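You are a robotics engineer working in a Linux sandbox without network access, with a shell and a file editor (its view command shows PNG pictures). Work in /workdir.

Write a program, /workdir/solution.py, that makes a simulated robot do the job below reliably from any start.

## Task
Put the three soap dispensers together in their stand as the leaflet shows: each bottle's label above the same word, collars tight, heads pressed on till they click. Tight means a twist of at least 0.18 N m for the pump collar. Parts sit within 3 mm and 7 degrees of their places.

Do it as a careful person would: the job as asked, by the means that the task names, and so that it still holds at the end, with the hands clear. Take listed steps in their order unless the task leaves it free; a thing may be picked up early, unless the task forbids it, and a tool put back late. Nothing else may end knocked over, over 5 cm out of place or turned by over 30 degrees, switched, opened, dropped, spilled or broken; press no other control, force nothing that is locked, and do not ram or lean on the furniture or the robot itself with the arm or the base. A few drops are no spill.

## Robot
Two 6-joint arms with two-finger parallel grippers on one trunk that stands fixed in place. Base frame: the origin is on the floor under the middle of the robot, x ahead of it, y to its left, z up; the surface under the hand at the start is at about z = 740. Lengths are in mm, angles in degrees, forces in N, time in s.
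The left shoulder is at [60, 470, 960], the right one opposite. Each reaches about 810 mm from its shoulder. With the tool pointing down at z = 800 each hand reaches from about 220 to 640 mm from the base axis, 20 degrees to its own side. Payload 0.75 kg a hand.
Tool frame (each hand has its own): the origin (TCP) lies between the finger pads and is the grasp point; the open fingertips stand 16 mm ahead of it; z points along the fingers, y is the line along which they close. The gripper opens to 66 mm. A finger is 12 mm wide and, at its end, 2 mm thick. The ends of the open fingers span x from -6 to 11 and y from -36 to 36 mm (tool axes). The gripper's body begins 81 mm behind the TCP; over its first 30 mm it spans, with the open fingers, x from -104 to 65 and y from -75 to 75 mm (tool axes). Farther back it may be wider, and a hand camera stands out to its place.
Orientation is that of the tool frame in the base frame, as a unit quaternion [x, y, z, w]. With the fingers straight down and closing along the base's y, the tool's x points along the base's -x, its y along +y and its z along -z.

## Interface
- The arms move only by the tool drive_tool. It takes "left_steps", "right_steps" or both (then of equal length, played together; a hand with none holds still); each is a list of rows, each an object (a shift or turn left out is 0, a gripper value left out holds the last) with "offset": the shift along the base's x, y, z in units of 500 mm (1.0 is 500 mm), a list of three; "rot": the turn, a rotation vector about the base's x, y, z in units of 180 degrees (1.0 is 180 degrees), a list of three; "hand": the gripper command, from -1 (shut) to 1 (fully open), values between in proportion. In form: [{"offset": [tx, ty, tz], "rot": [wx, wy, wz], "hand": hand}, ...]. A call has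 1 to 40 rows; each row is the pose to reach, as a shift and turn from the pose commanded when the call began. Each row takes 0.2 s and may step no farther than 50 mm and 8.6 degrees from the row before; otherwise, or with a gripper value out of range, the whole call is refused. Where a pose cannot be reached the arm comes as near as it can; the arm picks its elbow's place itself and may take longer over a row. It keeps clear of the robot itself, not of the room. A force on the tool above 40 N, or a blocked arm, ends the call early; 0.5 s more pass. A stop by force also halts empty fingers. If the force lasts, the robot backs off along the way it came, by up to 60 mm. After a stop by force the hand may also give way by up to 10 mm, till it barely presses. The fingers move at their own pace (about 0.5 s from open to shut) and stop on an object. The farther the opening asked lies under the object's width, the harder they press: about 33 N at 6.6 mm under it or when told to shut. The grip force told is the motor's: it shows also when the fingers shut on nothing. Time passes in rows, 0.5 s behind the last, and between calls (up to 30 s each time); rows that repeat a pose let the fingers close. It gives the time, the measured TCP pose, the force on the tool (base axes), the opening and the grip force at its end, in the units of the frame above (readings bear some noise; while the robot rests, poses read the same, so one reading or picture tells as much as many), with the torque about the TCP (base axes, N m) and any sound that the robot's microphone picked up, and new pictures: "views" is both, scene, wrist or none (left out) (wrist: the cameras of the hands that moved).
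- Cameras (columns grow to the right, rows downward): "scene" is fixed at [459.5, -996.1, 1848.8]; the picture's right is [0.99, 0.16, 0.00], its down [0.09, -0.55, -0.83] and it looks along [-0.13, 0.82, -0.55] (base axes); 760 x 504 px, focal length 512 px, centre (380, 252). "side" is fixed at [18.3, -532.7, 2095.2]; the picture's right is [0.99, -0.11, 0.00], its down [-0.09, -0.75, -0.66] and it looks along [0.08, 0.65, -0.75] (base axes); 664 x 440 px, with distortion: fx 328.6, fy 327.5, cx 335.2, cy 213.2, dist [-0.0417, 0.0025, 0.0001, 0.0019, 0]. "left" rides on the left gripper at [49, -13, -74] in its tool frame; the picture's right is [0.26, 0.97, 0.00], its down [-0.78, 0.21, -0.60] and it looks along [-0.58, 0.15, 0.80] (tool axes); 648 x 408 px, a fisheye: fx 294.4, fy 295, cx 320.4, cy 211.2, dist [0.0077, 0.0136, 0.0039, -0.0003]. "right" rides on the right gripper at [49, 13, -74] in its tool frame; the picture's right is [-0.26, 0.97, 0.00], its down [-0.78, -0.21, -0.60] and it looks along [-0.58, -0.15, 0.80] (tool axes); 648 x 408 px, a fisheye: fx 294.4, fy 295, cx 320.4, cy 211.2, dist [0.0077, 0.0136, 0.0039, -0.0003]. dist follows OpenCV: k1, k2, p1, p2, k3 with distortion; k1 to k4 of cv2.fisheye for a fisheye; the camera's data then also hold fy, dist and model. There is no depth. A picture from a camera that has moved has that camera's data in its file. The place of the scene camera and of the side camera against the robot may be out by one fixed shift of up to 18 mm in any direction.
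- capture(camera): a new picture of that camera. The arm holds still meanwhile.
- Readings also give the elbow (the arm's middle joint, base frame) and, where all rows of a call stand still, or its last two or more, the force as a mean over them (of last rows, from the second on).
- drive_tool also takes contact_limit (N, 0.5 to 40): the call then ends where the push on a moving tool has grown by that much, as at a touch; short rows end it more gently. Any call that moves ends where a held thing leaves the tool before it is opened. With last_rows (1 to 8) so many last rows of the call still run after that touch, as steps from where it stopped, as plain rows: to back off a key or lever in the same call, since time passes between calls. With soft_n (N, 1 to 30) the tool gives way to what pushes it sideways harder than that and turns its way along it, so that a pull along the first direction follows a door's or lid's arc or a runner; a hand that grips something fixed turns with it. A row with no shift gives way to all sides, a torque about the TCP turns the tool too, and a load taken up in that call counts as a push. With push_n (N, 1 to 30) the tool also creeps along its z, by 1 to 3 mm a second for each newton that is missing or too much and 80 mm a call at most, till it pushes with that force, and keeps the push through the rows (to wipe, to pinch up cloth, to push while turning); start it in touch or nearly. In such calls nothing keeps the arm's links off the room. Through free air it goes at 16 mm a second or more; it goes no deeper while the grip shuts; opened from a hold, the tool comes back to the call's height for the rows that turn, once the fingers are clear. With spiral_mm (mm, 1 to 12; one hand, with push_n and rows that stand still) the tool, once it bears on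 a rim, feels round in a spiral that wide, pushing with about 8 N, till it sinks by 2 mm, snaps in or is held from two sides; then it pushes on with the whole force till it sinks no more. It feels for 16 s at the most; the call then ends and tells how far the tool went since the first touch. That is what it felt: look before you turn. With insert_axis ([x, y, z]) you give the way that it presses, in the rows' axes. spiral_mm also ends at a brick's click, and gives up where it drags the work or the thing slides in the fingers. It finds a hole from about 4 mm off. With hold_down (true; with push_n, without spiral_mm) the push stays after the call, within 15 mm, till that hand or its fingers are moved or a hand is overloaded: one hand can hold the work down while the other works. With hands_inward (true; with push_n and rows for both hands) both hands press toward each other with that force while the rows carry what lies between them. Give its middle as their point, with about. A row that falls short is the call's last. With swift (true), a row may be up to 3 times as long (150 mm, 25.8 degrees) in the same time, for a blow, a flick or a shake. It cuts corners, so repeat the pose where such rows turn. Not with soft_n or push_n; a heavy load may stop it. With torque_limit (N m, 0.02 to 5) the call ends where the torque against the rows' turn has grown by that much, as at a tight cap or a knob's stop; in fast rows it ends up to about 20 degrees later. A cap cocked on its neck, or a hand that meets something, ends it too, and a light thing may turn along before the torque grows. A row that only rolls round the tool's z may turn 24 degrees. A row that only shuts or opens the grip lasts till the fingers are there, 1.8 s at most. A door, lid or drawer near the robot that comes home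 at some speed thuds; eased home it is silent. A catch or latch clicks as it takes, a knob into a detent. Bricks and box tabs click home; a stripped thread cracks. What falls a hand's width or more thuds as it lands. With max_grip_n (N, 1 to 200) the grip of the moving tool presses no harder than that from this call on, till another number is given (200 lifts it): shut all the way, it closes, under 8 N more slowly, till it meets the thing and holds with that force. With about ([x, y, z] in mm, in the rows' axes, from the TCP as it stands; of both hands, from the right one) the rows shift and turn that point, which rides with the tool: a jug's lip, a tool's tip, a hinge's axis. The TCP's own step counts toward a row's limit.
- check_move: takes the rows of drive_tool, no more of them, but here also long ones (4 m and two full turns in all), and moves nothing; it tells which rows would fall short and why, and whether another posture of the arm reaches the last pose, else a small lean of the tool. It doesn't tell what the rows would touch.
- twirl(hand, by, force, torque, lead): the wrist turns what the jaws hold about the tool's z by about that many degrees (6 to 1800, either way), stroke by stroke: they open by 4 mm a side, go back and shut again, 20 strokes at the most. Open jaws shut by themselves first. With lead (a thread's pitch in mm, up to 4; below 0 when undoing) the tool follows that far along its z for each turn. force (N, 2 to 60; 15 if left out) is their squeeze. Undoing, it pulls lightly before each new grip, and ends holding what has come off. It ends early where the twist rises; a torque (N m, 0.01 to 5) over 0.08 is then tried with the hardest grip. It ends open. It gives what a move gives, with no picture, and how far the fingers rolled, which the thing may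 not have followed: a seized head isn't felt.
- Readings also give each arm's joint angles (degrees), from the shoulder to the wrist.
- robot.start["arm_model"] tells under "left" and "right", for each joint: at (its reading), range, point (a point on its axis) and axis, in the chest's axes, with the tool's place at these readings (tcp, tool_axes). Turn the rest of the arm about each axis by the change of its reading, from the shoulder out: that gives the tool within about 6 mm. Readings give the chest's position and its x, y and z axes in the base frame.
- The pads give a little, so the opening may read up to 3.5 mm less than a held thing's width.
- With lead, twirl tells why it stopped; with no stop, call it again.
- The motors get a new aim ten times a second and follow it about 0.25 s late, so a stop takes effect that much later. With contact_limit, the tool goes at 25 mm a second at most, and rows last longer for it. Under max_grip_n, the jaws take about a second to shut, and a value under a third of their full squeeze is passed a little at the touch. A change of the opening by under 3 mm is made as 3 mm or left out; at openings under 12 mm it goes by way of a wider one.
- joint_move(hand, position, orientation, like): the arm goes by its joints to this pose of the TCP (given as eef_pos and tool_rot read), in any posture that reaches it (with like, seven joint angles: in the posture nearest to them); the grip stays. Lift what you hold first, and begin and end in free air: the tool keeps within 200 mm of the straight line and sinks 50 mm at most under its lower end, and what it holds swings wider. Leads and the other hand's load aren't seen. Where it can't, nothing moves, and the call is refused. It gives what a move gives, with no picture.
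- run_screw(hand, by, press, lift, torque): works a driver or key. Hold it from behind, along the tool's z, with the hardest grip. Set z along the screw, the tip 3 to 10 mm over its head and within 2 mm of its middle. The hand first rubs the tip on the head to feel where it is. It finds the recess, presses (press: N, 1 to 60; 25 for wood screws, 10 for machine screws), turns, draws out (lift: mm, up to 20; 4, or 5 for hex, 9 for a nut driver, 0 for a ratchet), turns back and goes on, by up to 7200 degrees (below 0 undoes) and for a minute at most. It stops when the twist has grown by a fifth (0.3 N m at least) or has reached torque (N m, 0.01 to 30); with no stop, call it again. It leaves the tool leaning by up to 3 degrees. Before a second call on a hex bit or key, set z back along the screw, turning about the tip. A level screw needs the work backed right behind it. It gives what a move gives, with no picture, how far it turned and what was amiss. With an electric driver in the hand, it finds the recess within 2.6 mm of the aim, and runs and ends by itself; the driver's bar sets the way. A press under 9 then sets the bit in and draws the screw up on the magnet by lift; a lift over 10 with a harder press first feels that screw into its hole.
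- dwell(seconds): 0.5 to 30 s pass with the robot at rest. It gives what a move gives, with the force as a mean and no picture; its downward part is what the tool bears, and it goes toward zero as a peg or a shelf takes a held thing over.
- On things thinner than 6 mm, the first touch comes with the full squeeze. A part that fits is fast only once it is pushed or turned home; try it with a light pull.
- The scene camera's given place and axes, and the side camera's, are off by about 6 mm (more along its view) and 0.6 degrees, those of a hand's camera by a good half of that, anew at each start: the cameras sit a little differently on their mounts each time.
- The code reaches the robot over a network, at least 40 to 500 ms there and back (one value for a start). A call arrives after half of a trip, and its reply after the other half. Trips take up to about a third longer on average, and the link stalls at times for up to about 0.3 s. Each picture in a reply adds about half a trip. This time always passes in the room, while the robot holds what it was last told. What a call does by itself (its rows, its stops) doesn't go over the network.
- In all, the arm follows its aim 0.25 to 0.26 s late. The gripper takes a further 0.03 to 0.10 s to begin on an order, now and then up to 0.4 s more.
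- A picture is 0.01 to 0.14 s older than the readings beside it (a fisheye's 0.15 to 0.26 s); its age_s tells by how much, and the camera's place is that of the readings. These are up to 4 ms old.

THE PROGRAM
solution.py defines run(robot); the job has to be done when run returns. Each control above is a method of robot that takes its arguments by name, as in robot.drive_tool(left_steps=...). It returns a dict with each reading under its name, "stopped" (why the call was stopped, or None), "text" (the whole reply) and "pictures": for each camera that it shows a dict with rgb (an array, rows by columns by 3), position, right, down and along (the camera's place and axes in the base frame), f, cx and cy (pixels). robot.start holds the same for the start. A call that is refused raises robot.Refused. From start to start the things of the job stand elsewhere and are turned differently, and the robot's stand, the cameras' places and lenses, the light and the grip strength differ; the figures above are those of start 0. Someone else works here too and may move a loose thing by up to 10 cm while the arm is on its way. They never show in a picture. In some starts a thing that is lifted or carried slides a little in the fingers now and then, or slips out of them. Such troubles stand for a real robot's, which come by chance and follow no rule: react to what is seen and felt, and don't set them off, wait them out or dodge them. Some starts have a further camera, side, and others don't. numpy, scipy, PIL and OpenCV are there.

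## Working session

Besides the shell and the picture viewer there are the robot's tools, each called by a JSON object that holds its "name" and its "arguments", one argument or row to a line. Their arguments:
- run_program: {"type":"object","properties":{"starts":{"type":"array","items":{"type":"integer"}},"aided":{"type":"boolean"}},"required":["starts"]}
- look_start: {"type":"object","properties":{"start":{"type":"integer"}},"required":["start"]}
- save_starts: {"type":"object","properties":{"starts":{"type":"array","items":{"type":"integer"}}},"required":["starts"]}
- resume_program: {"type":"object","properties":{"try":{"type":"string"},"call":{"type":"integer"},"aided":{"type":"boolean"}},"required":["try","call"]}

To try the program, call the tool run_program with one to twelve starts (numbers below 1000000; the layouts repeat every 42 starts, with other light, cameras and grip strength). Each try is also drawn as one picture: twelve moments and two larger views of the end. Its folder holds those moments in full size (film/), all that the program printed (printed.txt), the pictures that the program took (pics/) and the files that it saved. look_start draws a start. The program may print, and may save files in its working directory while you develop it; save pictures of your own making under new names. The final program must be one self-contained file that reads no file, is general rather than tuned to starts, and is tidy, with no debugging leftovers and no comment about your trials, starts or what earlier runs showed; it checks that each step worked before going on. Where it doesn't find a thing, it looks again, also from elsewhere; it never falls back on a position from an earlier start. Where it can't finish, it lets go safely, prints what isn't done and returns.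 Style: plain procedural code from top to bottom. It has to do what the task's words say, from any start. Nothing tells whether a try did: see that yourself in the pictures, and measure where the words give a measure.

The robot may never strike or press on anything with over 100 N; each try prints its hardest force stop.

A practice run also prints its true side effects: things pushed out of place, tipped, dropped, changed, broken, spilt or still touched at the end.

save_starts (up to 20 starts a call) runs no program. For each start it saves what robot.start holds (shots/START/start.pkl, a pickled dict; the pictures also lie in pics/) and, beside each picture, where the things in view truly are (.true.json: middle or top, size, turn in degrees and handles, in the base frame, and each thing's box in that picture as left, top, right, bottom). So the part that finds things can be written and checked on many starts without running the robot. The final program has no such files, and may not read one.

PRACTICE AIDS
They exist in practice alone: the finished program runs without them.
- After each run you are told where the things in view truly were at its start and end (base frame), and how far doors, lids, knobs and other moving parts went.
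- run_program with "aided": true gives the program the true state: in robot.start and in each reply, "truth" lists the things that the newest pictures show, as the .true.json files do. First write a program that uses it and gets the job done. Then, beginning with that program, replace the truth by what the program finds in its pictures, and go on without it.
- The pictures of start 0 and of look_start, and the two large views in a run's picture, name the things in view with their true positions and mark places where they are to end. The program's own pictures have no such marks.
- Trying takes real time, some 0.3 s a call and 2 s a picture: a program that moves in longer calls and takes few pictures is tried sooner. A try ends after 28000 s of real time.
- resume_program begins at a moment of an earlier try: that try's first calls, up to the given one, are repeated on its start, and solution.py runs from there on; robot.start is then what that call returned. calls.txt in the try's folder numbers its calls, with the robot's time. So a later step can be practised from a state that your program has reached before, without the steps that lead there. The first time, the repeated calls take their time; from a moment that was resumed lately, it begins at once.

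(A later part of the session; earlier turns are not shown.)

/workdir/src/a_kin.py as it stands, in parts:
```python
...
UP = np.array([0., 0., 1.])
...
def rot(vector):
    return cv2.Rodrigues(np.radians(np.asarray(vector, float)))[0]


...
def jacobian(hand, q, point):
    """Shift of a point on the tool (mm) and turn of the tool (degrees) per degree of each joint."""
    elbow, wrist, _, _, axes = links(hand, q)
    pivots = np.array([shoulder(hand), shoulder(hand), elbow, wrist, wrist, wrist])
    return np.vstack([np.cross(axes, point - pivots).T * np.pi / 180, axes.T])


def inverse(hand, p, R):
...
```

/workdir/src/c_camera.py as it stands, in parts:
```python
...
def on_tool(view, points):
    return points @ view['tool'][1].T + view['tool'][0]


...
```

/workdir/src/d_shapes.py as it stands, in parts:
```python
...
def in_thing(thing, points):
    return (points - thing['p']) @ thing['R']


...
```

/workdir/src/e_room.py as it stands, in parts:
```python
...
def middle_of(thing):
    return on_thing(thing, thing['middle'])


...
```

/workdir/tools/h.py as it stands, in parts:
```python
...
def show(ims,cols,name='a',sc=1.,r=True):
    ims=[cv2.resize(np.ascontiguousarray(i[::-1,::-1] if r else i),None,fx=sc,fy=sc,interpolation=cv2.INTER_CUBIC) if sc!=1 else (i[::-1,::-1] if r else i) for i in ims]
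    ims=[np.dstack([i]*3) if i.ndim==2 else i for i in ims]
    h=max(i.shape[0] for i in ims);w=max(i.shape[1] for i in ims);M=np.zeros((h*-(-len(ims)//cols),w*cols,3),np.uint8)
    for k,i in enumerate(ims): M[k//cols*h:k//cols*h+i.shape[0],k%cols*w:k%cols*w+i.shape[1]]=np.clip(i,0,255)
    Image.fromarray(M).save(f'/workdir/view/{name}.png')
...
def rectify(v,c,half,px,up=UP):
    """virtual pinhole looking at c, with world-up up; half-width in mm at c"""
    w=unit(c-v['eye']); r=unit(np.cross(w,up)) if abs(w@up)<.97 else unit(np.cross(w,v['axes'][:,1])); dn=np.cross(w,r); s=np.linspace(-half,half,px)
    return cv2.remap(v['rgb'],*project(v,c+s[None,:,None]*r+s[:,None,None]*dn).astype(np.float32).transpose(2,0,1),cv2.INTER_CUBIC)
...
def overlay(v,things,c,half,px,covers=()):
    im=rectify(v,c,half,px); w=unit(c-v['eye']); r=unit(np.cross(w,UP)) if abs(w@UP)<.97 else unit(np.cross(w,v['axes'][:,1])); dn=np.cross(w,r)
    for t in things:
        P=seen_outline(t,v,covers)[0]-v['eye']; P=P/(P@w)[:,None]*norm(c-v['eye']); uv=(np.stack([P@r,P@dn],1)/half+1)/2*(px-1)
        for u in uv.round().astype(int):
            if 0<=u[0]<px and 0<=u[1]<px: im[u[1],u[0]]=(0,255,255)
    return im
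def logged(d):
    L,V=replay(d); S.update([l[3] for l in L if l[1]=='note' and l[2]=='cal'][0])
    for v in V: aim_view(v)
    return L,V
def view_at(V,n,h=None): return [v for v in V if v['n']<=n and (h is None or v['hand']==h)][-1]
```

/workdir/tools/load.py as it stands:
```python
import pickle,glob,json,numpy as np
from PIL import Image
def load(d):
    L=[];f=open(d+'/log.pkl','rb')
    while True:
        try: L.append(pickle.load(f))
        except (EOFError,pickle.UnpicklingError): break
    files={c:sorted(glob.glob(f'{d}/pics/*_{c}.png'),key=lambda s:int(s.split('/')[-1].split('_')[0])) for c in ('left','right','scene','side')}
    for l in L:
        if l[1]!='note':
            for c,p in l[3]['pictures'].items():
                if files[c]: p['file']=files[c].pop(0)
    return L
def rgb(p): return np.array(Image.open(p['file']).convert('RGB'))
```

```bash
cd /workdir; cut -c1-250 runs/011_start81/dev.txt; for s in 43; do echo == $s; cut -c1-230 runs/011_start$s/dev.txt | tail -9; done;  for s in 54 46; do echo == $s; cut -c1-230 runs/011_start$s/dev.txt | sed -n 3,10p; done; tail -4 runs/011_start74/dev.txt
```

```text
10 53s shift [-0.93 -1.31  3.01]
11 72s variant 2
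12 76s look bottle left tilt 0 [-0.52 -0.92  0.04] 0.68
16 81s settle 3 [ 0.65 -0.17  1.59]
17 83s grip 49.0 33.1 []
18 88s in hand [-1.04  0.92 -0.72] [-0.57 -0.26 -0.37] 0.63 178 ([526.0, 179.0], -89.0, 1, [803.0, 912.0])
18 88s target stand [-1.14  0.72  0.22] 0.65 38
23 94s  stage 26 [-1.76  1.04 -5.98] 4 [-0.19 -0.84  0.32] [7.8, -5.1, -3.8] [ 0.09 -0.83 -0.41 -0.12 -0.05 -0.12] []
24 96s  stage 2 [-0.05 -0.15  1.05] 0 [-0.05 -0.15  1.05] [-0.3, -0.1, 4.0] [ 0.06  1.05  0.17 -0.07  0.05 -0.11] []
26 99s RELEASED bottle ([522.0, 209.0], -89.0, 0, [764.0, 871.0]) seen [ 0.01 -1.4   2.29] 0.7 0.69 []
27 104s look seal left tilt 0 [ 0.29 -0.86 -0.09] 0.69
30 108s settle 2 [0.04 0.1  0.85]
31 110s grip 23.3 11.5 []
32 114s in hand [-0.26  0.13  0.27] [ 0.05 -0.2   0.06] 0.71 91 ([547.0, 194.0], -59.0, 0, [883.0, 892.0])
32 114s target bottle [-0.54  0.25  0.04] 0.70 130
35 118s  stage 9.5 [-0.18 -0.82 -3.96] 2 [-0.45  0.36  1.26] [15.0, -8.6, 0.0] [ 0.12 -0.46  0.3  -0.12 -0.14  0.11] []
36 119s  stage 1.5 [-0.62  1.09 -0.14] 0 [-0.62  1.09 -0.14] [17.1, -9.3, -2.1] [ 0.18 -0.44 -0.25 -0.12  0.32  0.11] []
38 122s RELEASED seal ([521.0, 209.0], -59.0, 0, [865.0, 874.0]) seen [-0.54  0.18  1.47] 1.2 0.81 []
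39 131s look pump left tilt 45 [-1.36  0.16 -0.03] 0.73
42 135s settle 2 [ 0.73 -0.66  1.34]
43 136s grip 10.1 32.8 []
46 150s in hand [1.59 0.22 0.31] [0.24 2.11 0.7 ] 0.52 22 ([521.0, 209.0], -152.0, 2, [885.0, 991.0])
46 150s target seal [0. 0. 0.] 0.00 0
50 154s  stage 78 [-0.46  0.17 -8.2 ] 3 [ 0.18 -0.52 -1.64] [11.0, -3.5, -1.4] [ 0.12 -0.89 -0.01 -0.12  0.14  0.12] []
52 158s  stage 29 [-1.87  0.59 -3.88] 1 [ 0.7   0.12 -0.92] [-14.9, 3.3, -1.0] [ 0.11  0.67 -0.49  0.04  0.14  0.12] []
53 160s  stage 2 [-2.17 -0.58  0.95] 0 [-2.17 -0.58  0.95] [-6.8, 1.9, 3.4] [ 0.11  1.18 -0.29 -0.25 -0.03  0.29] []
55 163s RELEASED pump ([520.0, 209.0], -151.0, 0, [802.0, 907.0]) seen [-1.38  0.3   2.12] 0.3 0.67 []
56 168s look collar left tilt 0 [ 0.84  0.14 -0.04] 0.69
57 170s settle 0 [ 0.8  -0.5   0.77]
58 172s grip 0.0 25.3 []
59 176s in hand [1.66 0.48 0.17] [-0.23 -1.3   0.04] 0.13 91 ([386.0, 385.0], 28.0, 0, [752.0, 770.0])
59 176s target pump [-1.82  0.27  0.06] 0.73 193
62 180s  stage 31 [2.03 1.64 1.5 ] 1 [0.94 0.34 1.51] [14.9, -7.9, 3.9] [ 0.12 -0.8   0.5  -0.12 -0.09  0.01] []
67 186s  stage 22 [ 3.79 -0.5   9.71] 4 [ 3.04 -0.7  -0.39] [5.9, -4.2, -1.4] [0. 0. 0. 0. 0. 0.] []
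68 187s  stage 8 [2.14 0.72 6.76] 0 [2.14 0.72 6.76] [3.7, -2.2, 3.6] [ 0.24  1.53  0.42  0.02  0.05 -0.08] []
70 190s RELEASED collar ([386.0, 385.0], 28.0, 0, [752.0, 770.0]) seen [-2.58 -1.55 -8.47] 4.0 0.59 []
75 202s  grip 21.1 [ 1.28 -0.41  3.13]
77 206s  roll 160 [1.17 1.26 2.08] [-0.22, -0.22, 0.02] [-9.1, 5.8, 4.2] [] ([386.0, 385.0], 28.0, 0, [752.0, 770.0])
78 208s  roll 316 [1.8  0.18 1.48] [0.06, 0.22, 0.06] [8.8, -5.9, 12.0] [] ([386.0, 385.0], 28.0, 0, [752.0, 770.0])
83 217s  grip 22.8 [-0.22  0.77 -1.4 ]
85 219s  roll 324 [ 1.38  1.48 -2.53] [0.05, 0.16, -0.2] [6.8, -3.9, 1.5] ['stopped in row 2 (left hand): the torque grew by the amount asked; the commanded pose is now the measured one'] ([386.0, 385.0], 28.0, 0, [752.0, 770.0])
89 223s  grip 23.0 [ 0.58  0.18 -0.42]
91 225s  roll 331 [ 1.29  1.49 -1.73] [0.02, 0.05, -0.17] [1.5, 0.9, -0.1] ['stopped in row 2 (left hand): the torque grew by the amount asked; the commanded pose is now the measured one'] ([386.0, 385.0], 28.0, 0, [752.0, 770.0])
95 230s  grip 23.0 [-0.66  0.75 -0.47]
97 232s  roll 340 [ 0.56  2.04 -1.66] [0.11, 0.26, -0.15] [8.3, -4.7, 2.1] ['stopped in row 3 (left hand): the torque grew by the amount asked; the commanded pose is now the measured one'] ([386.0, 385.0], 28.0, 0, [752.0, 770.0])
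102 238s  grip 22.8 [-0.68  0.05 -2.31]
104 240s  roll 347 [ 1.76  1.23 -3.72] [0.11, 0.25, -0.28] [9.3, -5.3, 2.7] ['stopped in row 2 (left hand): the torque grew by the amount asked; the commanded pose is now the measured one'] ([386.0, 385.0], 28.0, 0, [752.0, 770.0])
109 246s  tighten 7.7 -2.9215051662273197 [0.02, -0.02, 0.38] []
110 247s  tighten 11.1 -1.84062156593194 [0.28, 0.08, 0.18] []
111 248s  tighten 9.5 -2.302801707192316 [0.28, 0.05, 0.31] []
112 250s  tighten 9.5 -2.794003952475407 [-0.03, -0.38, 0.39] []
113 251s  tighten 11.0 -1.7634530505697086 [-0.11, -0.41, 0.21] []
114 252s  tighten 9.7 -2.0709514266587945 [-0.02, -0.22, 0.31] []
115 253s  tighten 9.7 -2.332195386989781 [0.17, 0.12, 0.43] []
116 255s  tighten 11.2 -1.1709315477552735 [-0.11, -0.53, 0.2] []
118 258s TWISTED ([386.0, 385.0], 28.0, 0, [752.0, 770.0])
119 266s look spring left tilt 0 [-0.11 -0.24 -0.65] 0.58
121 269s settle 1 [ 0.43 -1.38  0.02]
122 271s grip 16.3 9.6 []
123 275s in hand [ 0.95 -0.25  0.12] [-0.03  0.22 -0.73] 0.60 60 ([544.0, 195.0], 7.0, 1, [911.0, 927.0])
123 275s target pump [ 0.8  -0.39 -0.06] 0.61 81
124 277s  stage 28 [-0.77 -0.97  1.08] 0 [-0.77 -0.97  1.08] [17.4, -10.6, 0.8] [-0.12 -0.96  0.5   0.12 -0.14 -0.12] []
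127 280s  stage 19 [-0.85 -0.76  1.63] 2 [0.61 0.28 0.93] [-0.1, -0.1, -4.0] [ 0.12 -0.52 -0.29 -0.07  0.06  0.12] []
128 282s  stage 3 [-0.86  1.19  0.6 ] 0 [-0.86  1.19  0.6 ] [1.2, -1.1, 4.2] [ 0.18  1.52 -0.75  0.06  0.71  0.23] []
130 285s RELEASED spring ([521.0, 210.0], 6.0, 0, [877.0, 893.0]) seen [ 1.8   0.82 -1.  ] 2.1 0.51 []
131 289s look head left tilt 0 [ 0.88 -0.75  0.25] 0.63
133 292s settle 1 [-1.42  0.03 -0.09]
134 294s grip 24.5 33.3 []
135 296s in hand [-0.5   0.06 -0.14] [-0.09 -0.61  0.03] 0.65 143 ([537.0, 216.0], -90.0, 0, [919.0, 940.0])
135 296s target pump [-1.02  1.78  0.04] 0.63 59
139 302s  stage 13 [ 1.8   2.01 -5.21] 3 [-0.43  0.33  1.11] [17.4, -10.5, 2.3] [-0.06 -0.63  0.35 -0.12 -0.14 -0.02] []
140 303s  stage 4 [ 1.08 -0.34  1.83] 0 [ 1.08 -0.34  1.83] [16.5, -10.1, 2.5] [ 0.11 -0.9   0.95 -0.07 -0.42  0.29] []
141 304s  press 8 [2.37 1.29 5.39] [8.9, -4.2, 14.6] [] ([510.0, 212.0], -90.0, 0, [899.0, 920.0])
142 306s  press 16 [ 2.01  6.33 -5.28] [5.5, -1.7, 9.7] [] ([510.0, 215.0], -78.0, 45, [882.0, 936.0])
143 308s  press 24 [  3.05  18.02 -22.49] [8.3, -1.7, 11.5] [] ([512.0, 226.0], -75.0, 52, [866.0, 921.0])
144 310s  press 30 [  1.41  26.08 -37.05] [4.0, 0.5, 18.6] [] ([511.0, 234.0], -73.0, 57, [852.0, 908.0])
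146 313s RELEASED head ([520.0, 260.0], -1.0, 180, [786.0, 807.0]) seen [-3.2  -0.08 -7.83] 2.2 0.32 []
== 43
56 173s look collar left tilt 0 [-0.33 -0.02 -0.19] 0.71
58 176s settle 1 [-0.59 -1.33 -0.15]
59 178s grip 32.7 32.3 []
60 183s in hand [-1.04  0.13 -0.69] [-0.23 -0.9   0.07] 0.61 127 ([467.0, 87.0], 78.0, 0, [912.0, 931.0])
60 183s target pump [-1.12 -1.46  0.04] 0.71 193
63 187s  stage 31 [1.67 0.94 5.73] 1 [0.61 0.25 1.01] [10.3, -10.0, 5.7] [ 0.11 -0.28  0.5   0.12 -0.14 -0.12] []
68 192s  stage 22 [-2.11  0.33 -5.85] 4 [-0.06  0.17 -0.04] [0.7, -0.6, 1.1] [-0.1   0.13 -0.19  0.12 -0.14 -0.12] []
69 194s  stage 8 [-0.29  0.18  0.57] 0 [-0.29  0.18  0.57] [14.0, -15.0, 1.6] [-0.14 -0.57  0.12  0.19  0.09  0.01] []
71 197s RELEASED collar ([478.0, 78.0], 37.0, 114, [848.0, 889.0]) seen [ 1.22 -0.47 -5.91] 6.0 0.53 []
== 54
12 75s look bottle left tilt 0 [ 0.88  0.09 -0.23] 0.63
13 78s settle 0 [-1.43 -0.17  0.35]
14 79s grip 49.0 31.2 []
15 84s in hand [-0.15 -0.17 -0.11] [ 0.18 -0.27  0.88] 0.61 177 ([517.0, 133.0], -93.0, 1, [795.0, 903.0])
15 84s target stand [-1.22  0.54  0.13] 0.63 224
17 87s  stage 26 [-1.39  0.84 -6.57] 1 [-0.73  0.41  0.13] [-4.5, 3.3, -5.0] [-0.12 -0.9  -0.5   0.12  0.03  0.12] []
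18 89s  stage 2 [-0.22  0.02 -0.61] 0 [-0.22  0.02 -0.61] [4.8, -3.6, 4.5] [-0.19  1.27 -0.61  0.26  0.72  0.24] []
20 92s RELEASED bottle ([515.0, 132.0], -92.0, 0, [764.0, 871.0]) seen [ 0.76 -0.39  1.98] 0.8 0.66 []
== 46
12 76s look bottle left tilt 0 [ 0.55  0.15 -0.75] 0.67
15 80s settle 2 [-0.83 -0.95 -1.45]
16 82s grip 49.0 30.2 []
17 88s in hand [-1.38  0.23 -0.93] [-0.12 -0.14 -0.04] 0.63 174 ([498.0, 130.0], 86.0, 2, [799.0, 908.0])
17 88s target stand [0.39 0.15 0.02] 0.68 48
20 92s  stage 26 [-2.06  1.34 -7.13] 2 [ 0.56 -0.43 -0.9 ] [2.6, -1.4, -5.8] [ 0.12 -0.87 -0.5   0.06  0.14  0.1 ] []
21 95s  stage 2 [-0.56 -0.21  1.75] 0 [-0.56 -0.21  1.75] [3.6, -2.4, 3.8] [ 0.07  1.14  0.13 -0.13 -0.05 -0.24] []
23 98s RELEASED bottle ([500.0, 157.0], 86.0, 0, [764.0, 871.0]) seen [-0.04 -2.39  0.99] 0.5 0.69 []
14 76s settle 1 [-0.82  0.25  0.83]
15 78s grip 49.0 32.8 []
16 80s in hand [-2.52  0.48 -0.13] [-0.37 -0.73 -0.67] 0.10 98 ([353.0, 445.0], 92.0, 0, [752.0, 859.0])
16 80s target stand [ 0.74 -0.21 -0.03] 0.59 148
```

```bash
cd /workdir; cat > tools/servo.py <<'E'
exec(open('/workdir/tools/h.py').read())
def series(d,h='left'):
    L=[l for l in load(d) if l[1]!='note']; out=[]; cmd=None
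    for l in L:
        o=l[3]
        if h+'_eef_pos' not in o: continue
        p=np.array(o[h+'_eef_pos']); R=Rotation.from_quat(o[h+'_tool_rot']).as_matrix(); q=inverse(h,p,R)
        rows=l[2].get(h+'_steps'); path=[]
        if cmd is None: cmd=(p,R)
        c0=inverse(h,*cmd)
        if rows:
            P=[(cmd[0]+500*np.array(r['offset']),rot(180*np.array(r.get('rot',[0,0,0.])))@cmd[1]) for r in rows]; cmd=P[-1]; path=[inverse(h,*x) for x in P]
        bad=bool(o.get('stopped')) or l[1] not in('drive_tool','start') or 'push_n' in l[2]
        if bad: cmd=(p,R)
        if q is None: continue
        J=jacobian(h,q,p); tau=-(J[:3].T@np.array(o[h+'_ft_force'])*180/np.pi/1000+J[3:].T@np.array(o[h+'_wrist_torque']))
        out.append(dict(n=l[0],q=q,c=inverse(h,*cmd),c0=c0,tau=tau,path=path,bad=bad,gap=o[h+'_opening'],clock=o['clock']))
    return out
E
cat > /tmp/a.py <<'E'
exec(open('/workdir/tools/servo.py').read())
s=series('runs/011_start81')
for a,b in zip(s[10:60],s[11:61]):
    if b['c'] is None or not b['path']: continue
    print('%3d %2d'%(b['n'],len(b['path'])),' | '.join('dq %6.2f e %5.2f t %5.2f'%(b['q'][j]-a['q'][j],b['c'][j]-b['q'][j],b['tau'][j]) for j in (1,2,4,0)))
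print(load('runs/011_start74')[-3][3]['text'] if 0 else [l[3]['text'].splitlines()[-3:] for l in load('runs/011_start74') if l[1]!='note' and l[3].get('stopped')])
E
python /tmp/a.py
```

```text
 12 20 dq  18.51 e  0.10 t  2.07 | dq  -8.55 e  0.20 t  1.35 | dq -10.43 e -0.66 t  0.11 | dq -60.86 e  0.41 t -0.13
 13  5 dq   1.99 e  0.20 t  1.45 | dq   4.48 e  0.08 t  0.40 | dq  -6.81 e -0.70 t -0.46 | dq   0.52 e  0.57 t -0.02
 14  2 dq   0.07 e  0.15 t -0.39 | dq  -0.24 e -1.04 t -1.62 | dq   0.07 e -0.33 t -1.44 | dq   0.17 e  0.41 t  0.29
 15  2 dq  -0.03 e  0.19 t -1.89 | dq  -0.65 e -1.00 t -3.84 | dq   0.04 e -0.13 t -2.55 | dq  -0.02 e  0.25 t  0.03
 16  2 dq   0.06 e  0.13 t -1.64 | dq  -0.41 e -0.60 t -3.99 | dq   0.53 e -0.50 t -2.82 | dq  -0.04 e  0.19 t  0.07
 17  2 dq  -0.01 e  0.14 t  4.69 | dq  -0.04 e -0.55 t  5.05 | dq  -0.19 e -0.28 t  2.17 | dq   0.01 e  0.20 t -0.27
 18 21 dq  -3.80 e -1.02 t  1.88 | dq  -2.69 e  2.35 t  1.48 | dq   6.98 e -2.54 t  0.31 | dq  36.15 e  0.34 t -0.04
 19  7 dq  -3.61 e -2.02 t  1.44 | dq  10.85 e  1.56 t  5.21 | dq  -6.76 e -2.04 t  3.77 | dq  -2.32 e  0.21 t  0.04
 20  2 dq   0.02 e -2.05 t -2.73 | dq  -0.84 e  0.69 t -1.77 | dq   0.85 e -1.68 t -0.09 | dq   0.12 e  0.33 t -0.32
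 21  2 dq  -0.10 e -1.95 t -2.49 | dq  -0.12 e  0.52 t -1.57 | dq   0.09 e -1.55 t -0.04 | dq   0.03 e  0.27 t -0.11
 22  2 dq  -0.02 e -1.92 t -2.86 | dq  -0.02 e  0.55 t -1.67 | dq  -0.07 e -1.84 t -0.12 | dq  -0.06 e  0.20 t -0.18
 23  2 dq  -0.01 e -1.92 t -1.40 | dq  -0.07 e  0.62 t  1.24 | dq   0.05 e -1.76 t  1.68 | dq   0.03 e  0.34 t -0.25
 24  8 dq   0.95 e -0.11 t  2.17 | dq   2.85 e  1.31 t  1.14 | dq  -4.19 e -1.70 t  0.02 | dq   0.03 e  0.30 t -0.10
 25  2 dq   0.14 e -0.49 t  1.98 | dq   0.34 e  0.97 t  1.75 | dq   0.06 e -1.76 t  0.42 | dq   0.06 e  0.24 t -0.40
 26  5 dq  -2.15 e -2.01 t -3.03 | dq  -2.74 e -0.01 t -1.10 | dq   5.25 e -1.21 t  0.67 | dq   0.02 e  0.23 t -0.09
 27 14 dq -17.40 e  0.99 t  1.73 | dq  43.54 e -0.45 t  1.29 | dq -26.76 e -0.13 t -0.02 | dq  14.27 e  0.42 t  0.16
 28  7 dq   6.06 e  0.99 t  0.50 | dq   1.18 e -0.68 t -0.78 | dq  -7.96 e  0.02 t -0.48 | dq  -0.31 e  0.35 t -0.15
 29  2 dq   0.11 e  0.87 t  1.11 | dq   1.04 e -0.66 t  1.68 | dq  -1.41 e -0.15 t  0.50 | dq  -0.03 e  0.30 t  0.29
 30  2 dq   0.01 e  0.88 t -0.36 | dq  -0.74 e -0.98 t -2.28 | dq   0.46 e -0.33 t -1.21 | dq  -0.01 e  0.25 t  0.06
 31  2 dq  -0.00 e  0.85 t -0.09 | dq   0.04 e -1.02 t -1.24 | dq  -0.15 e -0.16 t -0.90 | dq  -0.19 e  0.46 t  0.39
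 32 13 dq  17.09 e  0.77 t -1.97 | dq -60.52 e -1.97 t -4.61 | dq  43.25 e  0.98 t -3.60 | dq -13.82 e  0.17 t -0.07
 33  7 dq  -6.11 e -1.49 t  0.39 | dq  13.86 e  0.04 t  3.95 | dq  -6.63 e -0.27 t  3.31 | dq   0.00 e  0.09 t  0.05
 34  2 dq  -0.30 e -1.16 t -2.76 | dq  -0.70 e -1.01 t -1.23 | dq   0.90 e  0.13 t  0.44 | dq  -0.17 e  0.17 t -0.77
 35  2 dq  -0.20 e -0.99 t  0.95 | dq   0.59 e -0.18 t  4.26 | dq  -0.35 e -0.22 t  3.29 | dq  -0.02 e  0.38 t -0.00
 36  3 dq  -0.41 e -1.00 t  0.03 | dq   2.57 e -0.68 t  4.29 | dq  -2.96 e  0.21 t  3.59 | dq   0.00 e  0.44 t  0.26
 37  2 dq  -0.03 e -0.97 t -1.17 | dq  -0.01 e -0.67 t  0.77 | dq  -0.05 e  0.06 t  1.37 | dq  -0.01 e  0.37 t -0.45
 38  5 dq  -1.08 e -1.60 t -2.40 | dq  -5.48 e -0.33 t -0.02 | dq   6.59 e -0.28 t  1.40 | dq   0.05 e  0.32 t -0.02
 39 32 dq  15.00 e -0.63 t  3.07 | dq -12.40 e  1.93 t  2.12 | dq -40.20 e -3.15 t  0.59 | dq  18.37 e -0.24 t  0.09
 40  5 dq   1.49 e -0.50 t  1.62 | dq   7.53 e  1.77 t  0.17 | dq -11.17 e -3.13 t -0.42 | dq   0.21 e -0.20 t  0.79
 41  2 dq  -0.05 e -0.48 t -0.26 | dq  -1.06 e  0.81 t -3.07 | dq   0.94 e -2.33 t -2.22 | dq  -0.00 e -0.02 t  1.27
 42  2 dq   0.17 e -0.67 t  1.15 | dq  -0.67 e  1.50 t -0.49 | dq   1.04 e -2.93 t -0.83 | dq   0.19 e -0.04 t  1.14
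 43  2 dq   0.12 e -0.79 t -0.62 | dq  -0.30 e  1.80 t -3.19 | dq   0.50 e -3.41 t -2.32 | dq   0.06 e -0.10 t  1.82
 44  9 dq  -2.87 e -3.26 t -4.71 | dq  -9.13 e  2.42 t -2.52 | dq  11.88 e -3.19 t -0.34 | dq   0.07 e -0.16 t -0.03
 45 30 dq   0.56 e -1.60 t  0.96 | dq -14.15 e -0.65 t  3.90 | dq  46.94 e  0.02 t  4.80 | dq -20.06 e  0.27 t  1.19
 46 20 dq  -8.43 e -0.10 t  0.51 | dq  19.31 e -0.90 t  2.71 | dq   6.87 e  0.32 t  2.67 | dq -13.82 e -0.12 t  1.66
 47  2 dq  -0.82 e -0.95 t  0.12 | dq   4.56 e -0.74 t  3.93 | dq  -4.20 e  0.40 t  4.07 | dq  -0.15 e -0.15 t  1.99
 48  2 dq  -0.06 e -0.80 t -2.00 | dq  -2.76 e -0.55 t -1.41 | dq   1.66 e  0.16 t -0.17 | dq  -0.01 e -0.19 t -0.27
 49  2 dq   0.00 e -0.83 t -0.53 | dq   0.69 e  0.05 t  1.07 | dq  -0.35 e  0.02 t  1.68 | dq  -0.08 e -0.10 t  0.85
 50  2 dq  -0.01 e -0.83 t -0.55 | dq   1.07 e -0.45 t  1.83 | dq  -0.50 e  0.38 t  2.54 | dq  -0.00 e  0.08 t  1.33
 51  9 dq   1.04 e  0.67 t  1.40 | dq   7.86 e -0.48 t  0.35 | dq  -7.01 e  0.38 t -0.63 | dq   0.03 e  0.07 t  0.21
 52  2 dq   0.03 e  0.66 t -1.05 | dq  -0.72 e -1.15 t -3.42 | dq   0.21 e  0.75 t -2.69 | dq  -0.01 e  0.07 t -2.12
 53  9 dq   1.11 e  1.09 t  1.46 | dq   3.08 e -0.81 t -0.59 | dq  -3.00 e  0.55 t -1.27 | dq   0.01 e  0.07 t -0.72
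 54  3 dq   0.04 e  0.69 t  1.04 | dq   0.67 e -1.49 t  1.82 | dq  -0.42 e  0.97 t  0.98 | dq   0.01 e  0.05 t  0.76
 55  5 dq  -2.35 e -0.71 t -2.05 | dq  -2.39 e -1.96 t  0.16 | dq   3.72 e  1.18 t  1.54 | dq   0.03 e  0.02 t  0.93
 56 18 dq -35.20 e  1.64 t  1.18 | dq  69.85 e -0.47 t  0.88 | dq -46.08 e -0.54 t -0.16 | dq -24.99 e  0.52 t  0.17
 57  7 dq   9.45 e  1.24 t  1.56 | dq   0.99 e -0.43 t  1.22 | dq -11.36 e -0.39 t  0.03 | dq   0.28 e  0.68 t  0.21
 58  2 dq   0.09 e  1.16 t  1.04 | dq   0.01 e -0.52 t  0.44 | dq  -0.21 e -0.15 t -0.26 | dq   0.10 e  0.56 t  0.13
 59 20 dq  28.97 e  0.19 t  2.18 | dq -88.88 e -0.92 t  2.76 | dq  59.70 e  0.16 t  1.70 | dq  39.30 e  0.23 t  0.08
 60  3 dq  -5.41 e -0.90 t  1.88 | dq  13.81 e -0.59 t  5.27 | dq  -6.35 e  0.15 t  3.92 | dq   0.01 e  0.49 t -0.41
[['chest position: [0.1, -0.0, 959.8]', 'chest axes: [[1.0, 0.0, 0.0], [0.0, 1.0, 0.0], [0.0, 0.0, 1.0]]', 'stopped in row 6 (left hand): the held thing left the tool; the commanded pose is now the measured one']]
```

```bash
cd /workdir; cat > /tmp/a.py <<'E'
exec(open('/workdir/tools/h.py').read())
ims=[]
def both(L,V,n):
    N=[l for l in L if l[1]=='note' and l[0]==n]; held=[m for m in N if m[2]=='held'][0][3][1]; t=[m for m in N if m[2]=='target'][0][3][1]; v=view_at(V,n,'left')
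    print(in_thing(dict(p=v['tool'][0],R=v['tool'][1]),held['p']),t['p'],v['q'])
    return overlay(v,[held,t],(middle_of(held)+t['p']+15*UP)/2,36,390)
L,V=logged('runs/011_start81'); ims.append(both(L,V,135))
for n in (141,142,143):
    v=view_at(V,n,'left'); ims.append(rectify(v,on_tool(v,np.array([0,0,25])),40,390))
for d in ('43','54','46'):
    L,V=logged('runs/011_start'+d); n=[l[0] for l in L if l[1]=='note' and l[2]=='target'][-1]; ims.append(both(L,V,n)); v=V[-1]; ims.append(rectify(v,on_tool(v,np.array([0,0,55])),40,390))
L,V=logged('runs/011_start81')
for n in (70,130): v=view_at(V,n,'left'); ims.append(rectify(v,on_tool(v,np.array([0,0,55])),30,390))
show(ims,4,r=False)
E
python /tmp/a.py; for s in 54 46; do echo == $s; cut -c1-200 runs/011_start$s/dev.txt | tail -6; done;
```

```text
[ 1.58  0.11 25.37] [517.23 208.11 877.58] [28.55 43.35 45.48 -2.69 90.31 48.83]
[ 1.43  0.17 20.24] [446.68 100.51 874.68] [44.8  48.42 38.42 -3.45 93.2   5.21]
[ 1.85 -0.03 19.55] [514.75 129.37 876.38] [ 34.31  46.97  43.26   2.01  94.17 150.38]
[ 1.67  0.12 22.23] [504.8  148.4  875.51] [ 37.62  54.25  27.14  -7.28 100.61  -0.85]
== 54
58 178s in hand [ 0.16  0.01 -0.67] [ 0.14 -0.69 -0.55] 0.59 126 ([506.0, 155.0], 52.0, 5, [899.0, 920.0])
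58 178s target pump [ 0.48 -0.74  0.07] 0.63 179
63 184s  stage 31 [1.37 1.21 2.32] 3 [ 0.55  0.98 -0.49] [-14.2, 12.3, 1.9] [ 0.12  0.78  0.24  0.12 -0.14  0.12] []
68 189s  stage 22 [1.38 0.96 5.01] 4 [ 0.6  -0.99  2.28] [1.7, 1.6, 4.8] [ 0.06 -0.41  0.5  -0.12 -0.14 -0.12] []
69 191s  stage 8 [0.74 2.31 4.29] 0 [0.74 2.31 4.29] [12.6, -4.9, 10.6] [ 0.13 -0.18  0.07 -0.1  -0.17  0.04] []
71 194s RELEASED collar ([512.0, 136.0], 28.0, 47, [858.0, 900.0]) seen [-0.58 -5.21 -2.63] 1.6 0.38 []
== 46
57 175s in hand [-0.14  0.09 -0.28] [-0.07 -0.82  0.46] 0.59 127 ([519.0, 146.0], -39.0, 0, [912.0, 930.0])
57 175s target pump [ 0.29 -0.86  0.06] 0.69 185
61 179s  stage 31 [1.88 0.98 1.61] 2 [-1.01  0.38  0.84] [-10.0, 9.2, -0.4] [ 0.12  0.7   0.35 -0.12 -0.03 -0.1 ] []
65 183s  stage 22 [ 1.46 -2.06  6.24] 3 [-0.37  0.15 -0.91] [-13.3, 10.5, -2.1] [-0.12  0.54 -0.36  0.05 -0.01 -0.05] []
66 185s  stage 8 [1.12 0.07 1.9 ] 0 [1.12 0.07 1.9 ] [8.7, -5.9, 8.1] [-0.06  0.88  0.64  0.19 -0.16  0.18] []
68 188s RELEASED collar ([505.0, 155.0], -57.0, 46, [859.0, 901.0]) seen [2.37 0.26 4.09] 3.8 0.37 []
```

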